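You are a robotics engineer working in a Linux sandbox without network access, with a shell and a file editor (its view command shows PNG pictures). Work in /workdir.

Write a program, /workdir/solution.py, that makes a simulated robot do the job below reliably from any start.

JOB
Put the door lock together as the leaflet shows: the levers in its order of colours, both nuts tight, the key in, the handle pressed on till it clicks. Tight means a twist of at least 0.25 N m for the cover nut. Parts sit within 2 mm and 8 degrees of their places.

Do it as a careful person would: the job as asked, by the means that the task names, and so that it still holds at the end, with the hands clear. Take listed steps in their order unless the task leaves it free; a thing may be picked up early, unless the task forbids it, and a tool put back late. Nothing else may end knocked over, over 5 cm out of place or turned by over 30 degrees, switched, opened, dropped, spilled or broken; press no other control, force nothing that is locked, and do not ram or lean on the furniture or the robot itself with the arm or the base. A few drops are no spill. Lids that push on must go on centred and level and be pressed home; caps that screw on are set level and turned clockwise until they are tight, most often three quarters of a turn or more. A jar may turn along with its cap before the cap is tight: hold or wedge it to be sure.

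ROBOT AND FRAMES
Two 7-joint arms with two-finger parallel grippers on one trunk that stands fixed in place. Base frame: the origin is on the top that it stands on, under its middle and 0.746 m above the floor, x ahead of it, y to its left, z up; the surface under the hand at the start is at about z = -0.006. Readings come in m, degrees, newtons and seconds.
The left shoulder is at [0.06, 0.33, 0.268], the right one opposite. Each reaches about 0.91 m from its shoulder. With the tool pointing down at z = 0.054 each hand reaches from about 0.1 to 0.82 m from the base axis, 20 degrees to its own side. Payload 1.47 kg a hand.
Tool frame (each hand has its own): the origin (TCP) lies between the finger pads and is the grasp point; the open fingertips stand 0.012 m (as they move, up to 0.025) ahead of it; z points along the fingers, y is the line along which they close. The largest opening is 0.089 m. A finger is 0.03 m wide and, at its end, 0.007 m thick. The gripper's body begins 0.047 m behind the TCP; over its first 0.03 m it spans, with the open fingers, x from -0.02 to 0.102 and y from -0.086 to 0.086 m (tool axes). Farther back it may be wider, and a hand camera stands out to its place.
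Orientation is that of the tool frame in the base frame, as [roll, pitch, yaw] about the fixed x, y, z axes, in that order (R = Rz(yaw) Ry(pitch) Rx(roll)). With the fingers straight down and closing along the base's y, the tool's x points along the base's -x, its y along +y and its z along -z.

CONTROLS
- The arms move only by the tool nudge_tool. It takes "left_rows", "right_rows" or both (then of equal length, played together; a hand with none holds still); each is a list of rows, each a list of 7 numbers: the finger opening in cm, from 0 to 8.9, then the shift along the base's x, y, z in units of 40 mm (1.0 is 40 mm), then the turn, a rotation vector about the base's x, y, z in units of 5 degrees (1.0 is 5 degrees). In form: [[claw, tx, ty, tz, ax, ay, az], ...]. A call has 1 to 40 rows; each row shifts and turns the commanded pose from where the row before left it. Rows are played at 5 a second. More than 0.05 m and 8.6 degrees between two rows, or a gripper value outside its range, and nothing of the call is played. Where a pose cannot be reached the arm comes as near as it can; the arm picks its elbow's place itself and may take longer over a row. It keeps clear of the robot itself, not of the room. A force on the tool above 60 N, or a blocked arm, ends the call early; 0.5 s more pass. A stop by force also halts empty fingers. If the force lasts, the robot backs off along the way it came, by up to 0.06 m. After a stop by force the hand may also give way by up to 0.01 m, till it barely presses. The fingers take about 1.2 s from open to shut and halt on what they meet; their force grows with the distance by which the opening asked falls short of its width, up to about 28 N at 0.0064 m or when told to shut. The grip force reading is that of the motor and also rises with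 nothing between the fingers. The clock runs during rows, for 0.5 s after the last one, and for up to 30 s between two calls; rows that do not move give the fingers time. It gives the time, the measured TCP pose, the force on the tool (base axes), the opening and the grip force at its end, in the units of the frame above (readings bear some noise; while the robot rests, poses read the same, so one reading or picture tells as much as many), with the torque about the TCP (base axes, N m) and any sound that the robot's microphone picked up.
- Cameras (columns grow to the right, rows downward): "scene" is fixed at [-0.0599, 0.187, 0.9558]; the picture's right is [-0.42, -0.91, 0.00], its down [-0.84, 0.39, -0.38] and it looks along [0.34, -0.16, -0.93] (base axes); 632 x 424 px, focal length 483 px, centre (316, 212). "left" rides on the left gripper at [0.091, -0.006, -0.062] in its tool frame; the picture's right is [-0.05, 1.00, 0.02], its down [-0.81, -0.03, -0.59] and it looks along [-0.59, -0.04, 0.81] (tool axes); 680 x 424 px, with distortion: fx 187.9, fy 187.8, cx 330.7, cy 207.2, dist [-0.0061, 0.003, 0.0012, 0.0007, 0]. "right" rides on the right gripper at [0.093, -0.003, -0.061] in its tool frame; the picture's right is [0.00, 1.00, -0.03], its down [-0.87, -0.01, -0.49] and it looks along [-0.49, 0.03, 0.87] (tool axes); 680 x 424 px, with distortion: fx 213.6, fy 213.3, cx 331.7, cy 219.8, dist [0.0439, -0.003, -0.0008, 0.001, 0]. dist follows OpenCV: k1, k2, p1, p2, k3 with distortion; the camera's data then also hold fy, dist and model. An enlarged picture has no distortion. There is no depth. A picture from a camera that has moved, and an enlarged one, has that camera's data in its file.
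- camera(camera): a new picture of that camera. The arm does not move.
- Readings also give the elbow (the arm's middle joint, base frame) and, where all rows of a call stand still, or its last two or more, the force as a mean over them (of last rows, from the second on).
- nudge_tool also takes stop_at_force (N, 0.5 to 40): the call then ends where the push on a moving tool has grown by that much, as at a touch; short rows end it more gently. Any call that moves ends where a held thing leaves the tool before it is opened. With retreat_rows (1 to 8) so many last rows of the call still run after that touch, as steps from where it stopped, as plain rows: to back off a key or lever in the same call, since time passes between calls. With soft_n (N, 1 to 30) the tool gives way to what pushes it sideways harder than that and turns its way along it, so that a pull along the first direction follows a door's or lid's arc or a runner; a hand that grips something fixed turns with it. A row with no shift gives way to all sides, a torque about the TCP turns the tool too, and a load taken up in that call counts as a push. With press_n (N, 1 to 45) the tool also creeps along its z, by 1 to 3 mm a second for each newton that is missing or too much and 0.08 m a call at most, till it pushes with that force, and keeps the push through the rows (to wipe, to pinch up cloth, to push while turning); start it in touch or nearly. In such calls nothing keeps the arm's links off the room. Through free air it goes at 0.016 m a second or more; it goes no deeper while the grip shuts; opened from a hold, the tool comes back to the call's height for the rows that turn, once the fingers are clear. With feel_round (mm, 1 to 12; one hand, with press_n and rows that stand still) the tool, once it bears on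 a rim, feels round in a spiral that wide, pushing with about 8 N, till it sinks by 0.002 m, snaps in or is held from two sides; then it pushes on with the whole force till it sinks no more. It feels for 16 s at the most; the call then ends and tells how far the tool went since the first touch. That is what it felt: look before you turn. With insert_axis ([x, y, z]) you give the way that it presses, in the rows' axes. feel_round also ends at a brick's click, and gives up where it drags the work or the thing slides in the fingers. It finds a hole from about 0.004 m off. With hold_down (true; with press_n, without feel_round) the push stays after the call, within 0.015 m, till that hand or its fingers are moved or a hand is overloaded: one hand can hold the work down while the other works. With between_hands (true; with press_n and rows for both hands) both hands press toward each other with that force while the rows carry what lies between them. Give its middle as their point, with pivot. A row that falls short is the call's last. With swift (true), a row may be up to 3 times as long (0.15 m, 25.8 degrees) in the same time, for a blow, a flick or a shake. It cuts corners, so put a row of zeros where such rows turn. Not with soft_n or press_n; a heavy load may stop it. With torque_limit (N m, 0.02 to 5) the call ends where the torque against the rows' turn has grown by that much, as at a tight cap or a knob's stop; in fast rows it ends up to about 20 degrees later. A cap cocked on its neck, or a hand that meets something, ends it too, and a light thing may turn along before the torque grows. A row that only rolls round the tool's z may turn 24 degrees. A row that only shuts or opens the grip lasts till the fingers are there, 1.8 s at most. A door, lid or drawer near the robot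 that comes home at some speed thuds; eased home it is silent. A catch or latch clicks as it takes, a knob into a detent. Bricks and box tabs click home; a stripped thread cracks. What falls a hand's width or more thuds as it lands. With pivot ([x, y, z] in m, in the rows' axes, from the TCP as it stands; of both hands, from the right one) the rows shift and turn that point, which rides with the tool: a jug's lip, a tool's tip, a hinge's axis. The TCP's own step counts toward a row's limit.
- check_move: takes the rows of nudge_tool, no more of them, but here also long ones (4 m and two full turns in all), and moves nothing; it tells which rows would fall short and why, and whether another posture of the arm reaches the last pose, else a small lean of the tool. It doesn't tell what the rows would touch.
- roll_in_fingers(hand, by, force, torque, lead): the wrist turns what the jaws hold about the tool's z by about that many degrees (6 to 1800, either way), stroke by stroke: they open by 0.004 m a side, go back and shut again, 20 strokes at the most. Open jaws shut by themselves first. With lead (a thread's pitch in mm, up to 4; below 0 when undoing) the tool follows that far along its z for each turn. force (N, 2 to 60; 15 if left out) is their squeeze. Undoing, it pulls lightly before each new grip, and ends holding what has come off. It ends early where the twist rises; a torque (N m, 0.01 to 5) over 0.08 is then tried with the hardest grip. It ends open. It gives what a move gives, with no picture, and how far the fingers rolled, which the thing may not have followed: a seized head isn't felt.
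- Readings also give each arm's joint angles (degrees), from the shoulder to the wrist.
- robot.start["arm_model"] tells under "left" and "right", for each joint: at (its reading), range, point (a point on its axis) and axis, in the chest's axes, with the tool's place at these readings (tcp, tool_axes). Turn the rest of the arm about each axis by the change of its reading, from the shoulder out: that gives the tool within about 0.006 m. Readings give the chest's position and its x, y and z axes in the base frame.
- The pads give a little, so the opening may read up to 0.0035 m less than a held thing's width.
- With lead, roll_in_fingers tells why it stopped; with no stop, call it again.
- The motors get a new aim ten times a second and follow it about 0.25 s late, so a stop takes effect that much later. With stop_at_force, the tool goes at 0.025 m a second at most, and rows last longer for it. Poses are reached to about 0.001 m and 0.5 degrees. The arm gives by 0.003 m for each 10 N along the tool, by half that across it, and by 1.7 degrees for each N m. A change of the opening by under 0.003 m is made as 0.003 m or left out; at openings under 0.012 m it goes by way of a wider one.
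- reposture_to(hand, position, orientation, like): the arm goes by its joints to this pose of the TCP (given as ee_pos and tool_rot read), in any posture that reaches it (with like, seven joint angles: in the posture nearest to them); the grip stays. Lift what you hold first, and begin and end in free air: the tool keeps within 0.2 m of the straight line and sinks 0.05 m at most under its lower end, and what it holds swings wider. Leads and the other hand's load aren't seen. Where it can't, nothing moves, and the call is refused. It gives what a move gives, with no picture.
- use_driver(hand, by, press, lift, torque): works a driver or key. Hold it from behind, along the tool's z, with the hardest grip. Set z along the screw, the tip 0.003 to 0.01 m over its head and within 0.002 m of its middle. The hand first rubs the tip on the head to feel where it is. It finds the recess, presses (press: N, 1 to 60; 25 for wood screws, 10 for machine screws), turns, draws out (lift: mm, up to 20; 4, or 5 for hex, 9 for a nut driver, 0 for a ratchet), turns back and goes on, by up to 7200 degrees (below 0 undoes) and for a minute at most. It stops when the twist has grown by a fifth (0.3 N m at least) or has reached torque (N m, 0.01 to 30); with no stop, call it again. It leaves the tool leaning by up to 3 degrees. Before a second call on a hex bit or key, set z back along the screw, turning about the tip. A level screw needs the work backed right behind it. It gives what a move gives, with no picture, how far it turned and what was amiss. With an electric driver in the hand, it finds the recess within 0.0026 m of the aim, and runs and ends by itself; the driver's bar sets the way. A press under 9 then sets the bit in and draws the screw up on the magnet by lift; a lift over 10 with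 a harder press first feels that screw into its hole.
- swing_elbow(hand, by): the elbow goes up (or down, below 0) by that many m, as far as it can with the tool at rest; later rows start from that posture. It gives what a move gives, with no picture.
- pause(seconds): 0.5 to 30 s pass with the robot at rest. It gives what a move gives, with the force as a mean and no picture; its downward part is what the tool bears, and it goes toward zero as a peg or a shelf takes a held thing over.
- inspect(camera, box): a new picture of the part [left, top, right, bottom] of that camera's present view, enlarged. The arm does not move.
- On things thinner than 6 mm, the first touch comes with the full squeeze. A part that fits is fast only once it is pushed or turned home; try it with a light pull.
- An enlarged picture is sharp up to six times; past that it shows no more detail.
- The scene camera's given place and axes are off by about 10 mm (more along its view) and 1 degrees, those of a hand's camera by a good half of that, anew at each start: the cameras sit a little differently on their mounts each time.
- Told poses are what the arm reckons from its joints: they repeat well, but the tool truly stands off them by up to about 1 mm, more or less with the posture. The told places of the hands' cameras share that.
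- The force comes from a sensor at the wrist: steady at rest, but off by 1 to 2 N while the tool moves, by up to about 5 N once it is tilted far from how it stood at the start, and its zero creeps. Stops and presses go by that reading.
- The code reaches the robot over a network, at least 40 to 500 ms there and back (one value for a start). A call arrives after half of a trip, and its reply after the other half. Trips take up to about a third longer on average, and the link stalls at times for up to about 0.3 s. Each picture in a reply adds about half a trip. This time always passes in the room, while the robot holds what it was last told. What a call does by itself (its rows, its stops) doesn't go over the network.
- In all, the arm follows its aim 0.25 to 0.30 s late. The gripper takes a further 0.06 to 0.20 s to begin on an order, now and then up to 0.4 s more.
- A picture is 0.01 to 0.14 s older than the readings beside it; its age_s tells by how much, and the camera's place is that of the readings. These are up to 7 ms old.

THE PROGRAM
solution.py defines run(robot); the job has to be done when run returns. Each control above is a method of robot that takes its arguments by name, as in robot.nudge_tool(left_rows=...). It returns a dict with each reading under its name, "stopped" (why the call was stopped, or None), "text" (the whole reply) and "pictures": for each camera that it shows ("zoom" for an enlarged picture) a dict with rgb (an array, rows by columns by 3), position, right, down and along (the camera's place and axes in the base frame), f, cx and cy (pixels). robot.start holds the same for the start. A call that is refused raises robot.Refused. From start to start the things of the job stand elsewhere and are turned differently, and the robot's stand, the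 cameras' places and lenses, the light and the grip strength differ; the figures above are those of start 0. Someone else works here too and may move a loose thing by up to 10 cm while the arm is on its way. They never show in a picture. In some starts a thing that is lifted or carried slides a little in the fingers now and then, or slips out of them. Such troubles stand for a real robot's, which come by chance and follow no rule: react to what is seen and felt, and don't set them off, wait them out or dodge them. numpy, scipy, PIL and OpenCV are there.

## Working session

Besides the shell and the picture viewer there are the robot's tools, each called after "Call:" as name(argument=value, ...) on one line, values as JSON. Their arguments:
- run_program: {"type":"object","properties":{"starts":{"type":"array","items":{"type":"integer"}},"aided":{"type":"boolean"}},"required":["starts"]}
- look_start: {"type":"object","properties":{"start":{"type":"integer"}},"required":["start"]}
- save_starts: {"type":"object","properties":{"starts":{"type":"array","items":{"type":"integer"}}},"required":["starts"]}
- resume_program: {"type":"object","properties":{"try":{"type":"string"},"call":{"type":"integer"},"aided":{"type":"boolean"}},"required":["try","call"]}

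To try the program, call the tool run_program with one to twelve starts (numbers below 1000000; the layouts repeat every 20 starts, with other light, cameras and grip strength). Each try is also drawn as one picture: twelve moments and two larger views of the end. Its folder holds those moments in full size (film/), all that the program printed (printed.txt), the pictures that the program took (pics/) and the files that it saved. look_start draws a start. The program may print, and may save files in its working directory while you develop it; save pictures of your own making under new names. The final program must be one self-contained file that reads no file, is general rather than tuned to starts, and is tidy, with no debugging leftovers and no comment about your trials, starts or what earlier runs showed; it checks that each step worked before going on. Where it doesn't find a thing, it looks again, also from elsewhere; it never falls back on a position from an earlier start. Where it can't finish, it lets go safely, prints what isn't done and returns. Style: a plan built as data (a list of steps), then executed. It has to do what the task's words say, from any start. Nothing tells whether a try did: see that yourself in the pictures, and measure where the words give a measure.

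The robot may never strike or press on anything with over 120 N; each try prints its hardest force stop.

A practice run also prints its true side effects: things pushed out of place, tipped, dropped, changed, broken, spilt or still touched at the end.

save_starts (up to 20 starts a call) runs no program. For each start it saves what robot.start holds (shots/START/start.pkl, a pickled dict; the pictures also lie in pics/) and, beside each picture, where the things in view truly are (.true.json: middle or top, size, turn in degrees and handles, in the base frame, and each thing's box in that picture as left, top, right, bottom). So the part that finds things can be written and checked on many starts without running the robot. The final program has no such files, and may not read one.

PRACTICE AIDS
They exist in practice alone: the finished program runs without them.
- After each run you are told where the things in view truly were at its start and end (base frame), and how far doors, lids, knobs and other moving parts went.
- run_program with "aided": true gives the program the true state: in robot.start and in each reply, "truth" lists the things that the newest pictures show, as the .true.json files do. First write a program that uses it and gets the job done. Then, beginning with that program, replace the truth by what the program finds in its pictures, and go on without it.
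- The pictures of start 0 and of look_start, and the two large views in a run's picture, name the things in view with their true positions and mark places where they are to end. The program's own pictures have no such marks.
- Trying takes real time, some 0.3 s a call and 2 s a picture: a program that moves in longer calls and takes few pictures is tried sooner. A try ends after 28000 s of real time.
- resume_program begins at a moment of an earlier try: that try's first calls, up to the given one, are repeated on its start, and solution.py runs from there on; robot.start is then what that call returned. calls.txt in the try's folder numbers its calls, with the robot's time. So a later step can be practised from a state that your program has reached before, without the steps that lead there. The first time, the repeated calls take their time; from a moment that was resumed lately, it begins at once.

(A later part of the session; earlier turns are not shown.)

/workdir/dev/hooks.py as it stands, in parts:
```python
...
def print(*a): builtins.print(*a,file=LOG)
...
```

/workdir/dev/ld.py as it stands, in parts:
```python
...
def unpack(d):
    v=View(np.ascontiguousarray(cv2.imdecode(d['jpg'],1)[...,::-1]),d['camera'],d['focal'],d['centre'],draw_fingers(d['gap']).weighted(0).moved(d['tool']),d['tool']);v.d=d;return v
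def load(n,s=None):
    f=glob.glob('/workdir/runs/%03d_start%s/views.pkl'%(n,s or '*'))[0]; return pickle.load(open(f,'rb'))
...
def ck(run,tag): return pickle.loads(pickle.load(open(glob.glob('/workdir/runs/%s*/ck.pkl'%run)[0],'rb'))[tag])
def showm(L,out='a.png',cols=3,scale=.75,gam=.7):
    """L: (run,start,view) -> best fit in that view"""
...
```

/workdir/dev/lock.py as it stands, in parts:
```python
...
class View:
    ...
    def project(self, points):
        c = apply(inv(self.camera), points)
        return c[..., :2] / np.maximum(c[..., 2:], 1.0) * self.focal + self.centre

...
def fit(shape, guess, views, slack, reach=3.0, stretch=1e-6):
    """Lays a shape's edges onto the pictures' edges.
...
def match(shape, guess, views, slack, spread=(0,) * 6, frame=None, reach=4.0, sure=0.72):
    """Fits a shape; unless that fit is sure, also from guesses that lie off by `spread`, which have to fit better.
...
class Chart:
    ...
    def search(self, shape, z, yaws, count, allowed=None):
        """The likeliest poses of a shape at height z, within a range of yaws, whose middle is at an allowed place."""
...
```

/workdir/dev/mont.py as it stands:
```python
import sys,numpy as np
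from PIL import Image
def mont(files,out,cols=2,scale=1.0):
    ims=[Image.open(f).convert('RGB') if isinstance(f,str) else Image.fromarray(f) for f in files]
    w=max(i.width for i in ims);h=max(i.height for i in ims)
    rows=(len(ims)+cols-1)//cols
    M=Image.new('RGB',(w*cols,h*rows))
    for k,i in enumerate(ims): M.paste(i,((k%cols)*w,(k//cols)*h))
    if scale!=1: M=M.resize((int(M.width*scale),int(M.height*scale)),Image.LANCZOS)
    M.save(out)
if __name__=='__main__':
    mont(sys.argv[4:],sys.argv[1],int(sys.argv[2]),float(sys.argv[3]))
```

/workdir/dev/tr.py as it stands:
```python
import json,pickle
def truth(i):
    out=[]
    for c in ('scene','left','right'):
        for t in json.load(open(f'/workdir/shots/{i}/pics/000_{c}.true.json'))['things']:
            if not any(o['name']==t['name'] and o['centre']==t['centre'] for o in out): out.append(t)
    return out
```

```bash
cd /workdir && for s in 101 104; do awk '/== set_in handle/{p=1} p{print}' runs/050_start$s/log.txt | tail -34 | grep -v "repos" | cut -c1-190; done
```

```text
      fit321 v284 handle: 0.64 seen 332 [-1.79  1.5   0.06 -0.05 -3.37 -1.78] 1.6s 
   FITTED handle [-0.31 -0.06  3.   -0.05 -3.37 -1.78]
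== press_home handle call 959 cpu 393
   #966 t1680 l nudge [323.2  55.  176. ] g39.7 F [-0.2 -0.4 -0.3]  
   #967 t1681 l nudge [323.5  54.8 131.6] g39.7 F [-0.4 -0.5  0.3]  
      fit322 v285 case: 0.58 seen 639 [ 0.96  0.01 -0.03  0.    0.   -0.08] 0.1s 
   #969 t1683 l nudge [323.3  55.  131.5] g0.0 F [-0.2 -0.7  0.2]  
   #970 t1684 l nudge [322.8  54.6 118.7] g0.0 F [-0.3 -0.4  0.4]  
   #971 t1688 l nudge [323.2  54.  106.6] g0.0 F [-0.3 -0.7  1.1] {'stop_at_force': 3} stopped in row 17 (left hand) TOUCH
   #972 t1692 l nudge [325.7  51.8 103.9] g0.0 F [-0.8 -0.2 14.4] {'press_n': 15, 'insert_axis': [0, 0, -1]} 
   #973 t1695 l nudge [327.2  49.5 103.8] g0.0 F [-3.3  2.6 29.8] {'press_n': 30, 'insert_axis': [0, 0, -1]} 
   #974 t1699 l nudge [328.6  47.9 103.6] g0.0 F [-6.7  3.9 44.9] {'press_n': 45, 'insert_axis': [0, 0, -1]} 
   #975 t1700 l nudge [327.3  46.1 102.7] g0.0 F [-1.  -3.1  1.6]  heard: snap stops so far: 1, the hardest at 60 N stopped in row 2 (left hand): the force on the tool passed its limit at 60
PRINT Setback: the left hand did not get there: stopped in row 2 (left hand): the force on the tool passed its limit at 60 N (the readings are from after the stop); the commanded pose is now
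   #976 t1701 l nudge [328.1  47.1 117.1] g0.0 F [-0.2 -0.5 -0.1]  stops so far: 1, the hardest at 60 N
   #977 t1702 l nudge [328.   47.1 119. ] g0.0 F [-0.3 -0.5  0.3]  stops so far: 1, the hardest at 60 N
   #979 t1705 l nudge [322.9  54.3 176.4] g40.0 F [ 0.1 -0.4 -0.1]  stops so far: 1, the hardest at 60 N
   #980 t1706 l nudge [322.6  54.2 131.5] g40.0 F [-0.1 -0.5 -0.3]  stops so far: 1, the hardest at 60 N
      fit323 v286 case: 0.55 seen 636 [-0.95 -0.18 -0.24  0.    0.02  0.23] 0.1s 
   #982 t1708 l nudge [322.8  54.5 131.8] g0.0 F [ 0.  -0.8 -0.3]  stops so far: 1, the hardest at 60 N
   #983 t1709 l nudge [323.2  55.5 118.4] g0.0 F [-0.1 -0.7  0. ]  stops so far: 1, the hardest at 60 N
   #984 t1713 l nudge [323.4  55.5 106.7] g0.0 F [-0.3 -0.5  0.2] {'stop_at_force': 3} stops so far: 1, the hardest at 60 N stopped in row 17 (left hand) TOUCH
   #985 t1717 l nudge [324.8  54.4 106.4] g0.0 F [-2.9  2.  14.4] {'press_n': 15, 'insert_axis': [0, 0, -1]} stops so far: 1, the hardest at 60 N
   #986 t1718 l nudge [322.7  55.5 114.3] g0.0 F [ 0.  -0.1 -0.1]  stops so far: 1, the hardest at 60 N
   #987 t1720 l nudge [322.7  55.  129.1] g0.0 F [-0.2 -0.6  0.1]  stops so far: 1, the hardest at 60 N
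PRINT The lock is together.
   #1071 t1748 r nudge [311.   70.7 126.4] g18.1 F [ 0.3  0.3 -1.5]  
      fit312 v305 handle: 0.62 seen 303 [-0.03  0.01  0.01 -0.06 -0.01  0.01] 1.6s 
      held [-0.44 -0.02  0.06 -0.95 -0.06  0.54] to seat [ 0.5   1.34 39.56 -0.08  0.17  0.72]
      fit313 v306 case: 0.64 seen 269 [-0.11 -0.32 -0.17  0.    0.   -0.07] 0.1s 
      fit314 v307 spindle: 0.78 seen 28 [-0.02  0.07  0.01  0.16 -0.13  0.01] 0.0s 
   #1075 t1751 r nudge [310.4  70.8 114.4] g18.1 F [ 0.9  0.3 -1.6]  
   #1076 t1752 r pause [310.3  70.7 114.5] g18.1 F [ 1.   0.2 -1.5] {'seconds': 0.6} 
   #1077 t1759 r nudge [310.2  71.5  88.5] g18.1 F [ 0.3  0.8 -0.3] {'stop_at_force': 4.0} stopped in row 28 (right hand) TOUCH
   DEPTH [-0.28  0.39  2.08 -0.06  0.03  0.81]
   #1078 t1760 r nudge [310.3  71.4  88.4] g23.7 F [ 0.6  0.6 -0.7]  
   #1079 t1761 r nudge [310.3  71.4 120.1] g23.7 F [ 0.4  0.7 -0.6]  
      fit315 v308 case: 0.53 seen 587 [ 0.16  0.42  0.17  0.   -0.02 -0.19] 0.1s 
      fit316 v309 handle: 0.61 seen 330 [-1.46 -0.61 -0.01 -0.78 -4.03  1.18] 1.6s 
   FITTED handle [ 0.33  0.09  3.56 -0.78 -4.03  1.18]
== press_home handle call 1081 cpu 300
   #1087 t1776 l nudge [311.2  52.6 177.7] g40.0 F [ 0.2 -0.8  0.1]  
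   #1088 t1777 l nudge [311.3  52.6 134.6] g40.0 F [ 0.4 -0.9  0. ]  
      fit317 v310 case: 0.61 seen 555 [-1.35 -1.39 -0.07  0.01  0.01 -0.09] 0.1s 
   #1090 t1778 l nudge [311.5  52.8 134.1] g0.0 F [ 0.5 -0.8  0.1]  
   #1091 t1779 l nudge [310.1  53.8 120.9] g0.0 F [ 0.1 -0.9 -0.1]  
   #1092 t1783 l nudge [310.9  52.8 109.4] g0.0 F [ 0.1 -0.7  0.8] {'stop_at_force': 3} stopped in row 16 (left hand) TOUCH
   #1093 t1786 l nudge [313.2  51.4 107. ] g0.0 F [-0.6 -0.8 14.1] {'press_n': 15, 'insert_axis': [0, 0, -1]} 
   #1094 t1790 l nudge [315.   48.  106.4] g0.0 F [-2.3 -0.4 30.1] {'press_n': 30, 'insert_axis': [0, 0, -1]} 
   #1095 t1794 l nudge [316.4  45.7 106.3] g0.0 F [-4.6  0.1 45.1] {'press_n': 45, 'insert_axis': [0, 0, -1]} 
   #1096 t1795 l nudge [313.3  47.8 105. ] g0.0 F [ 0.3 -8.5 10.7]  heard: snap
   #1097 t1797 l nudge [310.   53.8 112. ] g0.0 F [ 0.4 -1.3  0. ]  
   #1098 t1798 l nudge [310.   54.  127.5] g0.0 F [ 0.3 -0.7 -0.2]  
PRINT The lock is together.
```

```bash
cd /workdir && for d in runs/0{3,4,5}*; do [ -f $d/log.txt ] && awk -v d=$(basename $d) '/^== /{p=($2=="press_home")} p&&/TOUCH|press_n|snap/{l=$0; gsub(/, .insert_axis.: \[0, 0, -1\]/,"",l); print d, substr(l,14,110)}' $d/log.txt; done
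```

```text
037_start62 3 r nudge [ 269.  -398.9  114.6] g0.0 F [-0.5  0.   0.3] {'stop_at_force': 3} stopped in row 17 (right hand) T
037_start62 6 r nudge [ 272.1 -400.4  113.1] g0.0 F [-0.9  1.4 15.1] {'press_n': 15} 
037_start62 0 r nudge [ 274.2 -400.7  112.5] g0.0 F [-4.9  2.5 29.9] {'press_n': 30} 
037_start62 4 r nudge [ 277.2 -401.6  112.7] g0.0 F [-6.9  3.4 44.1] {'press_n': 45} 
037_start62 5 r nudge [ 272.3 -400.7  112.9] g0.0 F [-0.6 -1.3 13.3]  heard: snap
044_start78  l nudge [179.7 108.5 113. ] g0.0 F [-0.5  0.   1.3] {'stop_at_force': 3} stopped in row 16 (left hand) TOUCH
044_start78  l nudge [180.9 106.8 111.7] g0.0 F [-0.2  2.7 14.6] {'press_n': 15} 
044_start78  l nudge [179.4 104.9 111.8] g0.0 F [-10.6   4.5  29.5] {'press_n': 30} heard: snap
045_start100  l nudge [234.6  57.6 111.2] g0.0 F [-0.3  0.2  0.9] {'stop_at_force': 3} stopped in row 16 (left hand) TOUCH
045_start100  l nudge [236.   53.7 110.3] g0.0 F [-0.9 -2.7 13.9] {'press_n': 15} heard: snap
045_start115  l nudge [283.5  10.4 105.8] g0.0 F [0.  0.5 1.4] {'stop_at_force': 3} stopped in row 16 (left hand) TOUCH
045_start115  l nudge [284.7   8.1 104.7] g0.0 F [ 0.1  2.7 15.1] {'press_n': 15} 
045_start115  l nudge [282.9   6.4 104.2] g0.0 F [-8.5  3.8 28.2] {'press_n': 30} heard: snap
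046_start103  l nudge [308.   67.9 114.9] g0.0 F [ 0.  -0.5  0.5] {'stop_at_force': 3} stopped in row 17 (left hand) TOUCH
046_start103  l nudge [310.6  66.6 113.2] g0.0 F [ 0.3  1.4 14.4] {'press_n': 15} 
046_start103  l nudge [313.1  64.4 112.7] g0.0 F [-1.8  2.5 30.7] {'press_n': 30} 
046_start103  l nudge [315.5  62.  112.6] g0.0 F [-2.4  3.7 43.4] {'press_n': 45} 
046_start103  l nudge [309.3  65.9 114.6] g0.0 F [-0.1 -0.4  0.7] {'stop_at_force': 3} stopped in row 17 (left hand) TOUCH
046_start103  l nudge [311.4  64.5 113.6] g0.0 F [ 0.2  1.6 14.5] {'press_n': 15} 
046_start103  l nudge [312.7  59.8 113.5] g0.0 F [-3.  -1.4 30.5] {'press_n': 30} heard: snap
046_start116  r nudge [ 260.6 -291.7  104.9] g0.0 F [0.  1.7 0.7] {'stop_at_force': 3} stopped in row 15 (right hand) TOUCH
046_start116  r nudge [ 262.  -291.9  103.1] g0.0 F [-0.2  3.1 12.6] {'press_n': 15} 
046_start116  r nudge [ 263.8 -291.5  102.6] g0.0 F [-3.5  2.3 31.4] {'press_n': 30} 
046_start116  r nudge [ 265.5 -291.8  102.5] g0.0 F [-4.9  3.9 44.6] {'press_n': 45} 
046_start116  r nudge [ 261.3 -292.3  103.3] g0.0 F [0.5 0.3 6.3]  heard: snap
050_start101  l nudge [323.2  54.  106.6] g0.0 F [-0.3 -0.7  1.1] {'stop_at_force': 3} stopped in row 17 (left hand) TOUCH
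050_start101  l nudge [325.7  51.8 103.9] g0.0 F [-0.8 -0.2 14.4] {'press_n': 15} 
050_start101  l nudge [327.2  49.5 103.8] g0.0 F [-3.3  2.6 29.8] {'press_n': 30} 
050_start101  l nudge [328.6  47.9 103.6] g0.0 F [-6.7  3.9 44.9] {'press_n': 45} 
050_start101  l nudge [327.3  46.1 102.7] g0.0 F [-1.  -3.1  1.6]  heard: snap stops so far: 1, the hardest at 60 N stopped
050_start101  l nudge [323.4  55.5 106.7] g0.0 F [-0.3 -0.5  0.2] {'stop_at_force': 3} stops so far: 1, the hardest at 60 N
050_start101  l nudge [324.8  54.4 106.4] g0.0 F [-2.9  2.  14.4] {'press_n': 15} stops so far: 1, the hardest at 60 N
050_start104 3 l nudge [310.9  52.8 109.4] g0.0 F [ 0.1 -0.7  0.8] {'stop_at_force': 3} stopped in row 16 (left hand) TOUCH
050_start104 6 l nudge [313.2  51.4 107. ] g0.0 F [-0.6 -0.8 14.1] {'press_n': 15} 
050_start104 0 l nudge [315.   48.  106.4] g0.0 F [-2.3 -0.4 30.1] {'press_n': 30} 
050_start104 4 l nudge [316.4  45.7 106.3] g0.0 F [-4.6  0.1 45.1] {'press_n': 45} 
050_start104 5 l nudge [313.3  47.8 105. ] g0.0 F [ 0.3 -8.5 10.7]  heard: snap
050_start105 3 l nudge [323.2  89.6 103.6] g0.0 F [-0.8 -0.8  1.8] {'stop_at_force': 3} stopped in row 17 (left hand) TOUCH
050_start105 7 l nudge [326.1  88.3 101.8] g0.0 F [-1.4  0.  14.8] {'press_n': 15} 
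050_start105 1 l nudge [325.8  84.3 100.5] g0.0 F [-7.  -2.6 30. ] {'press_n': 30} heard: snap
050_start106  l nudge [243.4  21.6 106.9] g0.0 F [-0.6  0.6  1.9] {'stop_at_force': 3} stopped in row 17 (left hand) TOUCH
050_start106  l nudge [245.1  19.2 106.1] g0.0 F [-1.6  1.8 15.3] {'press_n': 15} 
050_start106  l nudge [245.5  16.1 103.8] g0.0 F [-5.2  1.6 29.6] {'press_n': 30} heard: snap
050_start109  l nudge [251.   70.6 113.3] g0.0 F [ 0.2 -0.6  0.5] {'stop_at_force': 3} stopped in row 16 (left hand) TOUCH
050_start109  l nudge [253.8  68.2 112.1] g0.0 F [ 0.4  2.4 15.5] {'press_n': 15} 
050_start109  l nudge [254.3  64.3 111.6] g0.0 F [-3.9  0.6 30.9] {'press_n': 30} heard: snap
```

```bash
cd /workdir && awk '/== set_in key/{p=1} /== straighten/{p=0} p{print}' runs/050_start104/log.txt | grep -v "repos\|pause" | cut -c1-150 | head -48; for s in 105 109 101 106; do awk '/== set_in key/{p=1} /== set_in spindle/{p=0} p{print}' runs/050_start$s/log.txt | grep "choose\|held\|DEPTH\|FITTED\|key:" | cut -c1-150; echo; done
```

```text
== set_in key call 904 cpu 271
   choose left [ 0.  0. 53.  0.  0. 90.] lean 0 at [ 438. -189.   -3.   -0.   -0.  -93.]
      fit247 v240 stand: 0.82 seen 416 [ 0.32  0.24  0.77 -0.01  0.02 -0.14] 0.1s 
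      fit248 v241 key: 0.74 seen 67 [ 0.37 -0.29  0.06  0.43  0.27 -2.97] 0.0s 
   #909 t1500 l nudge [ 437.4 -188.6  172.9] g15.9 F [ 0.  -0.7 -0.2]  
   #910 t1503 l nudge [ 439.3 -189.   112.8] g15.9 F [ 0.3 -0.8  0.1] {'stop_at_force': 6} 
      fit249 v242 stand: 0.80 seen 423 [-0.25 -0.25  0.74  0.01  0.02 -0.01] 0.1s 
      fit250 v243 key: 0.78 seen 56 [ 0.31 -0.04  0.11  0.08  0.15 -0.87] 0.0s 
   #914 t1506 l nudge [ 438.8 -188.3  100.6] g15.9 F [ 0.2 -0.6 -0.1] {'stop_at_force': 5} 
   #915 t1508 l nudge [ 438.4 -188.5   76.2] g15.9 F [ 0.1 -0.8  0. ] {'stop_at_force': 5} 
   #916 t1510 l nudge [ 438.5 -188.6   76.5] g4.4 F [-0.1 -0.9  0.1]  
   #917 t1510 l nudge [ 439.7 -188.2   78.5] g4.4 F [ 0.  -0.9 -0.5]  
   #918 t1512 l nudge [ 439.8 -188.   123.7] g4.4 F [-0.4 -0.8 -0.5]  
   #920 t1515 l nudge [ 438.8 -187.6  168. ] g4.4 F [-0.2 -0.6 -0.6]  
      fit251 v244 key: 0.65 seen 54 [-0.11  1.34 -0.29 -0.09 -0.01  0.17] 1.2s 
      held [ 1.36  0.1  -1.1  -0.01  0.09  0.17] to seat [185.23 157.73  91.97  -0.1    0.3   -9.88]
      fit252 v245 key: 0.73 seen 54 [-0.07  0.11  0.16  0.09 -0.04  0.21] 0.1s 
      held [ 1.44  0.19 -0.94 -0.05  0.    0.37] to seat [-0.69  0.48 96.64 -0.22  0.16  0.41]
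      fit253 v246 case: 0.78 seen 429 [-0.21 -0.87  0.09 -0.04 -0.02 -0.09] 0.1s 
      fit254 v247 cover: 0.89 seen 333 [ 0.25  0.27  0.46  0.09  0.15 -0.02] 0.1s 
   #926 t1520 l nudge [269.4 -10.7 115. ] g4.4 F [ 0.1 -1.3 -0.5]  
      fit255 v248 key: 0.78 seen 47 [-0.32 -3.08  0.39 -7.71  0.29 -0.04] 1.1s 
      held [ 0.47  0.42 -0.69  0.22  7.71  0.33] to seat [-1.55 -8.74 40.35 -7.73  0.23 -0.13]
      fit256 v249 case: 0.73 seen 445 [-0.15 -0.24  0.22  0.01 -0.03 -0.01] 0.1s 
      fit257 v250 cover: 0.87 seen 299 [ 0.16 -0.03  0.06  0.09 -0.03 -0.01] 0.1s 
   #930 t1523 l nudge [267.  -10.8 103.1] g4.4 F [-0.4 -0.8 -0.3]  
   #932 t1526 l nudge [266.7 -11.1 100.6] g4.4 F [ 0.2 -1.1  0.6] {'stop_at_force': 4.0} stopped in row 6 (left hand) TOUCH
      fit258 v251 key: 0.67 seen 47 [ 0.09  0.09  0.06  0.15 -0.13 -0.  ] 1.1s 
      held [ 0.53  0.36 -0.63  0.08  7.56  0.33] to seat [ 0.2  -0.2  25.83  0.12 -0.34  0.02]
   #934 t1544 l nudge [266.9 -14.8 100.4] g4.4 F [-0.6 -0.7  4.6] {'press_n': 5, 'insert_axis': [0, 0, -1], 'feel_round': 3} the left tool went since 
      fit259 v252 key: 0.65 seen 47 [-0.05  0.13  0.07  0.2   0.08  0.  ] 1.3s 
      held [ 0.61  0.4  -0.58  0.16  7.36  0.33] to seat [ 3.81  0.67 25.82  0.62 -0.1  -1.08]
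   #936 t1547 l nudge [266.5 -13.4 112.5] g4.4 F [ 0.1 -1.2 -0.3]  
   #937 t1549 l nudge [266.7 -13.7 158.5] g4.4 F [ 0.2 -0.7  0. ]  
   #939 t1551 l nudge [266.3 -13.1 163.2] g4.4 F [ 0.  -0.9 -0.1]  
PRINT Setback: the key does not go in.
      fit260 v253 key: 0.67 seen 47 [-0.01 -0.06  0.03 -0.03  0.06  0.  ] 1.1s 
      held [ 0.55  0.39 -0.54  0.22  7.38  0.33] to seat [-0.62 -6.71 97.68 -7.47  0.16  0.17]
      fit261 v254 case: 0.76 seen 537 [-0.15  0.18  0.38  0.01 -0.02  0.  ] 0.1s 
      fit262 v255 cover: 0.90 seen 333 [ 0.03  0.    0.04  0.03 -0.03  0.03] 0.1s 
   #944 t1555 l nudge [266.5 -11.2 115.8] g4.4 F [-0.3 -0.9 -0.2]  
      fit263 v256 key: 0.68 seen 47 [ 0.03  0.12 -0.02  0.14 -0.08  0.03] 1.1s 
      held [ 0.63  0.38 -0.57  0.15  7.25  0.36] to seat [-0.18 -0.65 40.52  0.15 -0.08 -0.05]
      fit264 v257 case: 0.72 seen 452 [ 0.27 -0.11  0.04  0.   -0.01  0.04] 0.1s 
      fit265 v258 cover: 0.87 seen 288 [ 0.   -0.04 -0.1  -0.02  0.   -0.04] 0.1s 
   #948 t1558 l nudge [266.4 -11.1 102.8] g4.4 F [ 0.2 -0.9 -0.4]  
   #950 t1561 l nudge [266.4 -11.5 100.8] g4.4 F [ 0.3 -1.   0.8] {'stop_at_force': 4.0} stopped in row 6 (left hand) TOUCH
      fit266 v259 key: 0.71 seen 48 [ 0.05  0.11  0.01  0.15 -0.09 -0.02] 1.2s 
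   choose left [  0.   0.  51.   0.   0. -90.] lean 0 at [ 435. -177.   -5.   -0.    0.  -78.]
      fit252 v246 key: 0.65 seen 91 [ 0.26  0.57 -0.05 -0.88 -0.11 -1.49] 1.2s 
      fit254 v248 key: 0.69 seen 99 [ 0.49  0.14 -0.06 -0.22  0.18  0.24] 1.2s 
      fit255 v249 key: 0.46 seen 77 [ 0.1  -0.61 -0.02 -0.29 -0.09 -0.08] 1.2s 
      held [ 0.54  0.07  0.16  0.09 -0.29 -0.08] to seat [209.61 153.32  89.97  -0.37  -0.04  12.67]
      fit256 v250 key: 0.55 seen 77 [ 0.04  0.12  0.02  0.14 -0.06  0.04] 1.1s 
      held [ 0.46  0.1   0.18  0.15 -0.15 -0.03] to seat [ 0.11 -0.58 97.11 -0.11 -0.09  0.11]
      fit259 v253 key: 0.60 seen 68 [ 0.31  2.73  0.47  7.62 -0.2   0.03] 1.1s 
      held [-0.27  0.36  0.52  0.35  7.48  0.01] to seat [ 0.56  7.84 39.62  7.55 -0.34  0.36]
      fit262 v256 key: 0.58 seen 68 [-0.   -0.02  0.05  0.02 -0.03 -0.05] 1.2s 
      held [-0.24  0.34  0.57  0.38  7.5  -0.04] to seat [ 0.38  0.25 23.53  0.14  0.05  0.43]
   #942 t1782 l nudge [287.9  32.   69.7] g3.9 F [-1.1 -0.2  1.9] {'press_n': 5, 'insert_axis': [0, 0, -1], 'feel_round': 3} the left tool went since 
      fit263 v257 key: 0.44 seen 36 [ 0.02  0.06 -0.    0.03 -0.    0.08] 1.1s 
      held [-0.29  0.36  0.57  0.39  7.53  0.05] to seat [ 3.66  1.24 -0.29  0.82 -0.18  0.16]
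   DEPTH [ 3.66  1.24 -0.29  0.82 -0.18  0.16]
      fit265 v259 key: 0.73 seen 74 [ 0.41  3.59 -0.27 -5.72  0.12 -0.64] 1.1s 
   FITTED key [ 0.32  0.01 -0.08 -4.88 -0.06 -1.62]
   choose left [  0.   0.  51.   0.   0. -90.] lean 0 at [280.  32.  -5.  -4.   4. -92.]
      fit266 v260 key: 0.67 seen 79 [ 0.01 -0.19  0.04  0.29  0.14 -0.11] 1.4s 
      fit267 v261 key: 0.73 seen 80 [-0.14  0.53 -0.08 -0.8   0.04  0.14] 0.1s 
      fit269 v263 key: 0.64 seen 74 [ 0.23 -0.1  -0.08  0.13  0.01 -1.09] 1.3s 
   FITTED key [ 0.23 -0.02 -0.08  0.    0.27 -1.34]

   choose left [  0.   0.  51.   0.   0. -90.] lean 0 at [ 378. -261.    5.   -0.   -0. -119.]
      fit181 v195 key: 0.74 seen 93 [ 0.71  0.66  0.   -1.02  0.06  1.22] 1.3s 
      fit183 v197 key: 0.72 seen 102 [ 1.36 -0.1  -0.03  0.11  0.02 -0.28] 1.3s 
      fit184 v198 key: 0.58 seen 93 [ 0.04 -1.26 -0.2   0.18  0.02 -0.05] 1.3s 
      held [ 1.31  0.04  0.26 -0.02  0.18 -0.05] to seat [264.85 179.    91.02   0.32   0.19 -13.32]
      fit185 v199 key: 0.58 seen 93 [ 0.1  -1.46 -0.25  0.63  0.03  0.27] 1.3s 
      held [ 2.93  0.15 -0.   -0.05  0.8   0.22] to seat [-0.34 -1.59 98.26  0.84  0.05  0.11]
      fit188 v202 key: 0.54 seen 93 [ 0.04 -0.14 -0.04 -0.07  0.09  0.05] 1.3s 
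      held [ 3.05  0.21 -0.05 -0.14  0.73  0.27] to seat [-0.82  1.35 39.42 -0.08  0.19  0.44]
      fit191 v205 key: 0.55 seen 93 [-0.01 -0.01 -0.02 -0.01  0.09  0.21] 1.3s 
      held [ 3.06  0.22 -0.07 -0.23  0.72  0.48] to seat [-0.47  1.81 25.56  0.08  0.07  0.49]
   #780 t1167 l nudge [212.7  13.1  80.3] g4.4 F [ 0.2 -0.4  0.6] {'press_n': 5, 'insert_axis': [0, 0, -1], 'feel_round': 3} the left tool went since 
      fit192 v206 key: 0.55 seen 52 [-0.05  0.07 -0.    0.14  0.04  0.12] 1.2s 
      held [ 3.03  0.18 -0.07 -0.27  0.86  0.6 ] to seat [-0.22 -0.66  0.77 -0.44  0.06  0.62]
   DEPTH [-0.22 -0.66  0.77 -0.44  0.06  0.62]
      fit194 v208 key: 0.72 seen 78 [-0.11  0.02 -0.01 -0.03 -0.06  0.45] 1.2s 
   FITTED key [-0.07 -0.   -0.01 -0.48  0.01  1.08]

   choose left [  0.   0.  52.   0.   0. -90.] lean 0 at [ 363. -245.   -4.   -0.    0.  -92.]
      fit273 v236 key: 0.76 seen 78 [ 0.08  0.1  -0.   -0.18 -0.19 -0.26] 0.0s 
      fit275 v238 key: 0.77 seen 99 [ 0.62  0.45 -0.04 -0.7   0.07 -0.03] 0.1s 
      fit276 v239 key: 0.55 seen 104 [-0.09 -0.87  0.03 -0.04 -0.02 -0.4 ] 1.4s 
      held [ 0.85 -0.09 -0.19  0.02 -0.04 -0.4 ] to seat [213.58 166.12  93.12  -0.     0.09  19.69]
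      fit277 v240 key: 0.62 seen 102 [ 0.02 -0.22  0.11  0.29 -0.12 -0.1 ] 1.4s 
      held [ 1.15 -0.11 -0.08  0.14  0.25 -0.5 ] to seat [ 0.26 -1.14 97.85  0.42 -0.21 -0.29]
      fit280 v243 key: 0.67 seen 101 [-0.03 -0.2   0.12  0.11  0.08 -0.22] 1.3s 
      held [ 1.38 -0.12  0.03  0.06  0.35 -0.72] to seat [-0.16 -0.26 39.73  0.09 -0.02  0.23]
   DEPTH [-0.13  0.61 -0.05  0.08 -0.05  0.29]
      fit284 v247 key: 0.76 seen 62 [-0.07  0.5   0.04 -0.71 -0.36  0.61] 0.1s 
   FITTED key [ 0.17  0.04  0.05 -0.64 -0.41  0.92]

   choose left [  0.   0.  51.   0.   0. -90.] lean 0 at [ 356. -217.   -1.    0.    0. -107.]
      fit162 v184 key: 0.75 seen 93 [ 0.27  0.48 -0.06 -0.73  0.09  1.41] 0.0s 
      fit164 v186 key: 0.80 seen 102 [ 0.29  0.09 -0.01 -0.13 -0.04 -0.14] 0.0s 
      fit165 v187 key: 0.63 seen 83 [-0.11 -0.59 -0.17 -0.02  0.24  0.11] 1.2s 
      held [ 0.59 -0.05 -0.01 -0.24 -0.02  0.11] to seat [197.61  93.67  92.82  -0.05   0.18 -29.76]
      fit166 v188 key: 0.66 seen 83 [-0.01 -0.1   0.04 -0.25  0.01  0.24] 1.2s 
      held [ 0.62 -0.06  0.03 -0.25 -0.27  0.35] to seat [-0.99 -1.45 98.76 -0.37  0.25  0.43]
      fit169 v191 key: 0.65 seen 83 [-0.05  0.04 -0.04  0.08  0.13 -0.  ] 1.2s 
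      held [ 0.59 -0.08 -0.02 -0.37 -0.2   0.35] to seat [-0.25  0.85 39.3   0.06  0.05  0.94]
   DEPTH [ 0.13  0.52 -0.12 -0.01  0.09  1.11]
      fit173 v195 key: 0.66 seen 78 [-0.27 -1.79  0.15  2.97 -0.08  0.25] 1.3s 
   FITTED key [-0.22  0.06  0.2   2.98  0.05  1.35]
   choose left [  0.   0.  51.   0.   0. -90.] lean 0 at [217. -44.  -2.   3.  -2. -75.]
      fit174 v196 key: 0.70 seen 72 [-0.04 -0.69 -0.    1.06 -0.27  0.39] 1.2s 
      fit175 v197 key: 0.80 seen 72 [-0.07  0.48 -0.05 -0.71  0.09 -0.17] 0.0s 
      fit177 v199 key: 0.74 seen 77 [ 0.26  0.66 -0.09 -0.99  0.12  0.84] 0.0s 
   FITTED key [ 0.18  0.04 -0.08 -1.09  0.    0.66]
```

```bash
cd /workdir/dev && export OMP_NUM_THREADS=1 && python - <<'P'
from ld import *
showm([(50,104,245),(50,104,248),(50,105,250),(50,105,253),(50,109,198),(50,109,199)],cols=3,scale=.8)
P
```

```text
(no output)
```

View /workdir/dev/a.png

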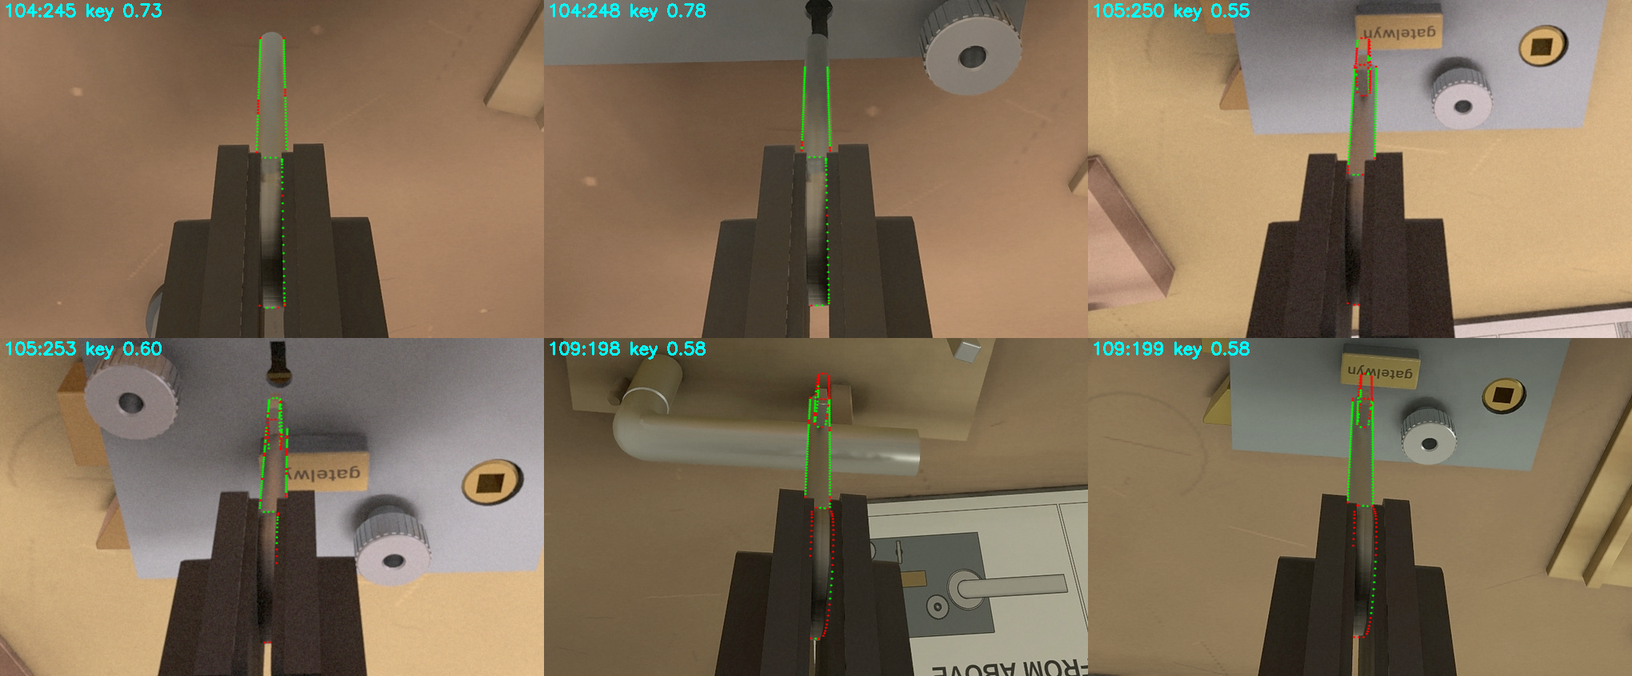

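```bash
cd /workdir && cat src/30_*.py
```

```text
# ---------------------------------------------------------------- drawings of things

EDGE_SPACING = 1.0


@dataclass
class Shape:
    """Edges are rows of point, tangent, the two face normals, rounding radius and weight.

    Solids are upright prisms (frame, outline segments, bottom, top) that hide what lies behind them.
    """
    edges: np.ndarray = field(default_factory=lambda: np.zeros((0, 14)))
    solids: tuple = ()

    def __add__(self, other):
        return Shape(np.vstack([self.edges, other.edges]), self.solids + other.solids)

    def moved(self, T):
        size = norm(T[:3, 0])
        e = self.edges.copy()
        e[:, :3] = apply(T, e[:, :3])
        e[:, 3:12] = (e[:, 3:12].reshape(-1, 3) @ T[:3, :3].T / size).reshape(-1, 9)
        e[:, 12] *= size
        return Shape(e, tuple((T @ frame, *rest) for frame, *rest in self.solids))

    def scaled(self, size):
        return self.moved(np.diag([size, size, size, 1.0]))

    def weighted(self, weight):
        return Shape(self.edges * np.r_[np.ones(13), weight] if weight else self.edges[:0], self.solids)

    @property
    def middle(self):
        return (self.edges[:, :3].min(0) + self.edges[:, :3].max(0)) / 2

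    @property
    def extent(self):
        return np.ptp(self.surface(), axis=0)

    def sample(self, count):
        return self.edges[np.linspace(0, len(self.edges) - 1, count).astype(int), :3]

    def surface(self):
        """Points on the edges and round the bars."""
        p, t, r = self.edges[:, :3], self.edges[:, 3:6], self.edges[:, 12:13]
        u = unit(np.cross(t, (0.01, 0.02, 1)))
        bars = r[:, 0] > 2
        rings = [p + r * (c * u + s * np.cross(t, u)) for c, s in disc(1, n=8)]
        return np.vstack([p + r * unit(self.edges[:, 6:9] + self.edges[:, 9:12])] + [ring[bars][::3] for ring in rings])

    def hides(self, points, eye, skip=0.5):
        """Which points have a solid between them and the eye, not counting the first `skip` mm."""
        hidden = np.zeros(len(points), bool)
        start = (skip / norm(eye - points))[:, None]
        for frame, segments, bottom, top in self.solids:
            p = apply(inv(frame), points)
            d = apply(inv(frame), eye) - p + 1e-9
            corners = np.c_[[segments.min((0, 1)), segments.max((0, 1))], [bottom, top]]
            spans = np.sort((corners[:, None] - p) / d, axis=0)
            near = ~hidden & (np.maximum(spans[0].max(1), start[:, 0]) <= np.minimum(spans[1].min(1), 1))
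            p, d, t0 = p[near], d[near], start[near]
            a, e = segments[:, 0], segments[:, 1] - segments[:, 0]
            wx, wy = a[:, 0] - p[:, :1], a[:, 1] - p[:, 1:2]
            det = d[:, :1] * e[:, 1] - d[:, 1:2] * e[:, 0] + 1e-12
            t, u = (wx * e[:, 1] - wy * e[:, 0]) / det, (wx * d[:, 1:2] - wy * d[:, :1]) / det
            crosses = (u >= 0) & (u < 1)
            enter, leave = np.maximum(spans[0][near, 2:], t0), spans[1][near, 2:]
            hidden[near] = (crosses & (t > enter) & (t < leave)).any(1) | ((crosses & (t > enter)).sum(1) % 2 == 1)
        return hidden

    def outline(self, eye):
        """Points, tangents and weights of the edges that show from the eye."""
        e = self.edges
        p, t, a, b, r = e[:, :3], e[:, 3:6], e[:, 6:9], e[:, 9:12], e[:, 12]
        view = unit(eye - p)
        faces = ((a * view).sum(1) > 0).astype(int) + ((b * view).sum(1) > 0)
        faces[(faces == 2) & (r > 5)] = 0
        faces[norm(a) == 0] = 1
        out = unit(np.cross(t, view))
        out[(out * (a + b)).sum(1) < 0] *= -1
        p = p + r[:, None] * np.where(faces[:, None] == 2, unit(a + b), out)
        weight = e[:, 13] * np.where((faces == 2) & (r > 0.2), 0.35, 1) * norm(np.cross(t, view))
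        keep = np.flatnonzero(faces)
        keep = keep[~self.hides(p[keep], eye, 0.5 + 2.5 * np.minimum(r[keep], 1))]
        return p[keep], t[keep], weight[keep]


def edge_rows(points, tangent, a, b, radius=0.0, weight=1.0):
    columns = [np.broadcast_to(c, np.shape(points)) for c in (points, tangent, a, b)]
    return Shape(np.c_[np.hstack(columns), np.tile([radius, weight], (len(points), 1))])


def line(start, end, a, b, radius=0.0, spacing=EDGE_SPACING):
    """A straight edge between two faces with the normals a and b; a long one counts less for its length."""
    start, end, a, b = (np.asarray(v, float) for v in (start, end, a, b))
    n = max(int(norm(end - start) / spacing - 0.437), 1)
    points = np.linspace(start, end, n + 2)[1:-1] - radius * (a + b) / (1 + a @ b)
    return edge_rows(points, unit(end - start), a, b, radius, min(1, (20 / n) ** 0.6))


def rod(start, end, radius):
    """The two flanks of a round bar."""
    return line(start, end, (0, 0, 0), (0, 0, 0), radius) + line(end, start, (0, 0, 0), (0, 0, 0), radius)


def tube(path, radius):
    """The two flanks of a bent bar."""
    tangent = unit(np.gradient(path, axis=0))
    return edge_rows(path, tangent, 0, 0, radius) + edge_rows(path, -tangent, 0, 0, radius)


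def disc(radius, x=0.0, y=0.0, n=20):
    a = np.linspace(0, 2 * np.pi, n, endpoint=False)
    return np.c_[x + radius * np.cos(a), y + radius * np.sin(a)]


def rectangle(x0, x1, y0, y1):
    return [(x0, y0), (x1, y0), (x1, y1), (x0, y1)]


def rounded(x0, x1, y0, y1, radius):
    arcs = disc(radius, n=12)[(3 * np.arange(2, 6)[:, None] + np.arange(4)) % 12]
    return (np.array(rectangle(x0 + radius, x1 - radius, y0 + radius, y1 - radius))[:, None] + arcs).reshape(-1, 2)


def solid(loops, bottom, top):
    segments = np.vstack([np.stack([loop, np.roll(loop, -1, 0)], 1) for loop in loops])
    return Shape(solids=((np.eye(4), segments.astype(float), bottom, top),))


def prism(outline, bottom, top, holes=(), radius=0.0, skip=()):
    """An upright prism; loops run anticlockwise, and the sides numbered in `skip` get no edges."""
    loops = [np.array(outline, float)] + [np.array(hole, float)[::-1] for hole in holes]
    shape, side = solid(loops, bottom, top), itertools.count()
    for loop in loops:
        ahead = np.roll(loop, -1, 0)
        normals = np.c_[unit(ahead - loop)[:, ::-1] * (1, -1), np.zeros(len(loop))]
        for p, q, before, normal in zip(loop, ahead, np.roll(normals, 1, 0), normals):
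            if next(side) in skip:
                continue
            shape += line((*p, top), (*q, top), normal, (0, 0, 1), radius)
            shape += line((*p, bottom), (*q, bottom), normal, (0, 0, -1), radius).weighted(0.6)
            if np.cross(before, normal)[2] > 0.6:
                shape += line((*p, bottom), (*p, top), before, normal, radius)
    return shape


def box(x0, x1, y0, y1, bottom, top, radius=0.0):
    return prism(rectangle(x0, x1, y0, y1), bottom, top, radius=radius)


def marking(outline, z, spacing=EDGE_SPACING):
    up = (0, 0, 1)
    return sum((line((*p, z), (*q, z), up, up, 0, spacing) for p, q in zip(outline, np.roll(outline, -1, 0))), Shape())


def turned(profile, x=0.0, y=0.0):
    """A round body; the profile (radius, height) runs up its outside, then inward and down its bore."""
    profile = np.array(profile, float)
    steps = unit(np.diff(np.vstack([profile[0] - (1, 0), profile, profile[-1] - (1, 0)]), axis=0))
    shape = Shape()
    for k, (r, z) in enumerate(profile):
        ring = np.c_[disc(1, n=int(4.37 * r) + 16), np.zeros(int(4.37 * r) + 16)]
        a, b = (ring * s[1] - (0, 0, s[0]) for s in steps[k:k + 2])
        shape += edge_rows(ring * r + (0, 0, z), np.cross((0, 0, 1), ring), a, b, weight=1 if k else 0.6)
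    bore = [disc(profile[-1, 0] * 1.02)] if profile[-1, 1] < profile[:, 1].max() else []
    for (r0, z0), (r1, z1) in itertools.pairwise(profile):
        if z1 > z0:
            shape += solid([disc(min(r0, r1))] + bore, z0, z1)
            if r0 == r1:
                shape += rod((0, 0, z0), (0, 0, z1), r0)
    return shape.moved(pose(x, y))
```

```bash
cd /workdir/dev && export OMP_NUM_THREADS=1 && cat > mkheld.py <<'P'
"""collects the held views of a part over runs"""
from ld import *
import re,sys
out={}
for d in sorted(glob.glob('../runs/0*')):
    try: L=open(d+'/log.txt').read().split('\n')
    except: continue
    r,s=map(int,re.search(r'(\d+)_start(\d+)',d).groups())
    if r<37 or r in(47,48,49): continue
    D=None
    for i,l in enumerate(L):
        m=re.match(r'\s+fit(\d+) v(\d+) ([a-z ]+):',l)
        if m and L[i+1].strip().startswith('held'):
            D=D or load(r,s); F=D['fits'][int(m[1])]
            try: size=ck('%03d_start%d'%(r,s),'set_in latch bolt')['bench'].size if (r,s,'size') not in out else out[r,s,'size']
            except: continue
            out[r,s,'size']=size
            out.setdefault((r,s,m[3]),[]).append(dict(view=D['views'][int(m[2])],guess=F['guess'],fit=F['fit'],frame=F['args'][0][2],n=int(m[2])))
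pickle.dump(out,open('held.pkl','wb')); print([k for k in out if k[2]=='key'])
P
python mkheld.py; python - <<'P'
from ld import *
H=pickle.load(open('held.pkl','rb')); ims=[]
for k,L in H.items():
    if k[2]=='key':
        for e in L[:2]:
            v=unpack(e['view']); u=v.project(e['guess'][:3,3]).astype(int); im=np.pad(v.rgb,((80,80),(80,80),(0,0)))[u[1]+20:u[1]+170,u[0]+30:u[0]+130]
            im=cv2.resize(im,None,fx=2,fy=2,interpolation=cv2.INTER_CUBIC); cv2.putText(im,str(k[1]),(4,20),0,.7,(0,255,255),2); ims.append(im)
mont(ims,'a.png',9,1)
P
```

```text
[(37, 62, 'key'), (44, 78, 'key'), (45, 100, 'key'), (45, 108, 'key'), (45, 115, 'key'), (46, 103, 'key'), (46, 107, 'key'), (46, 116, 'key'), (50, 101, 'key'), (50, 104, 'key'), (50, 105, 'key'), (50, 106, 'key'), (50, 109, 'key')]
```

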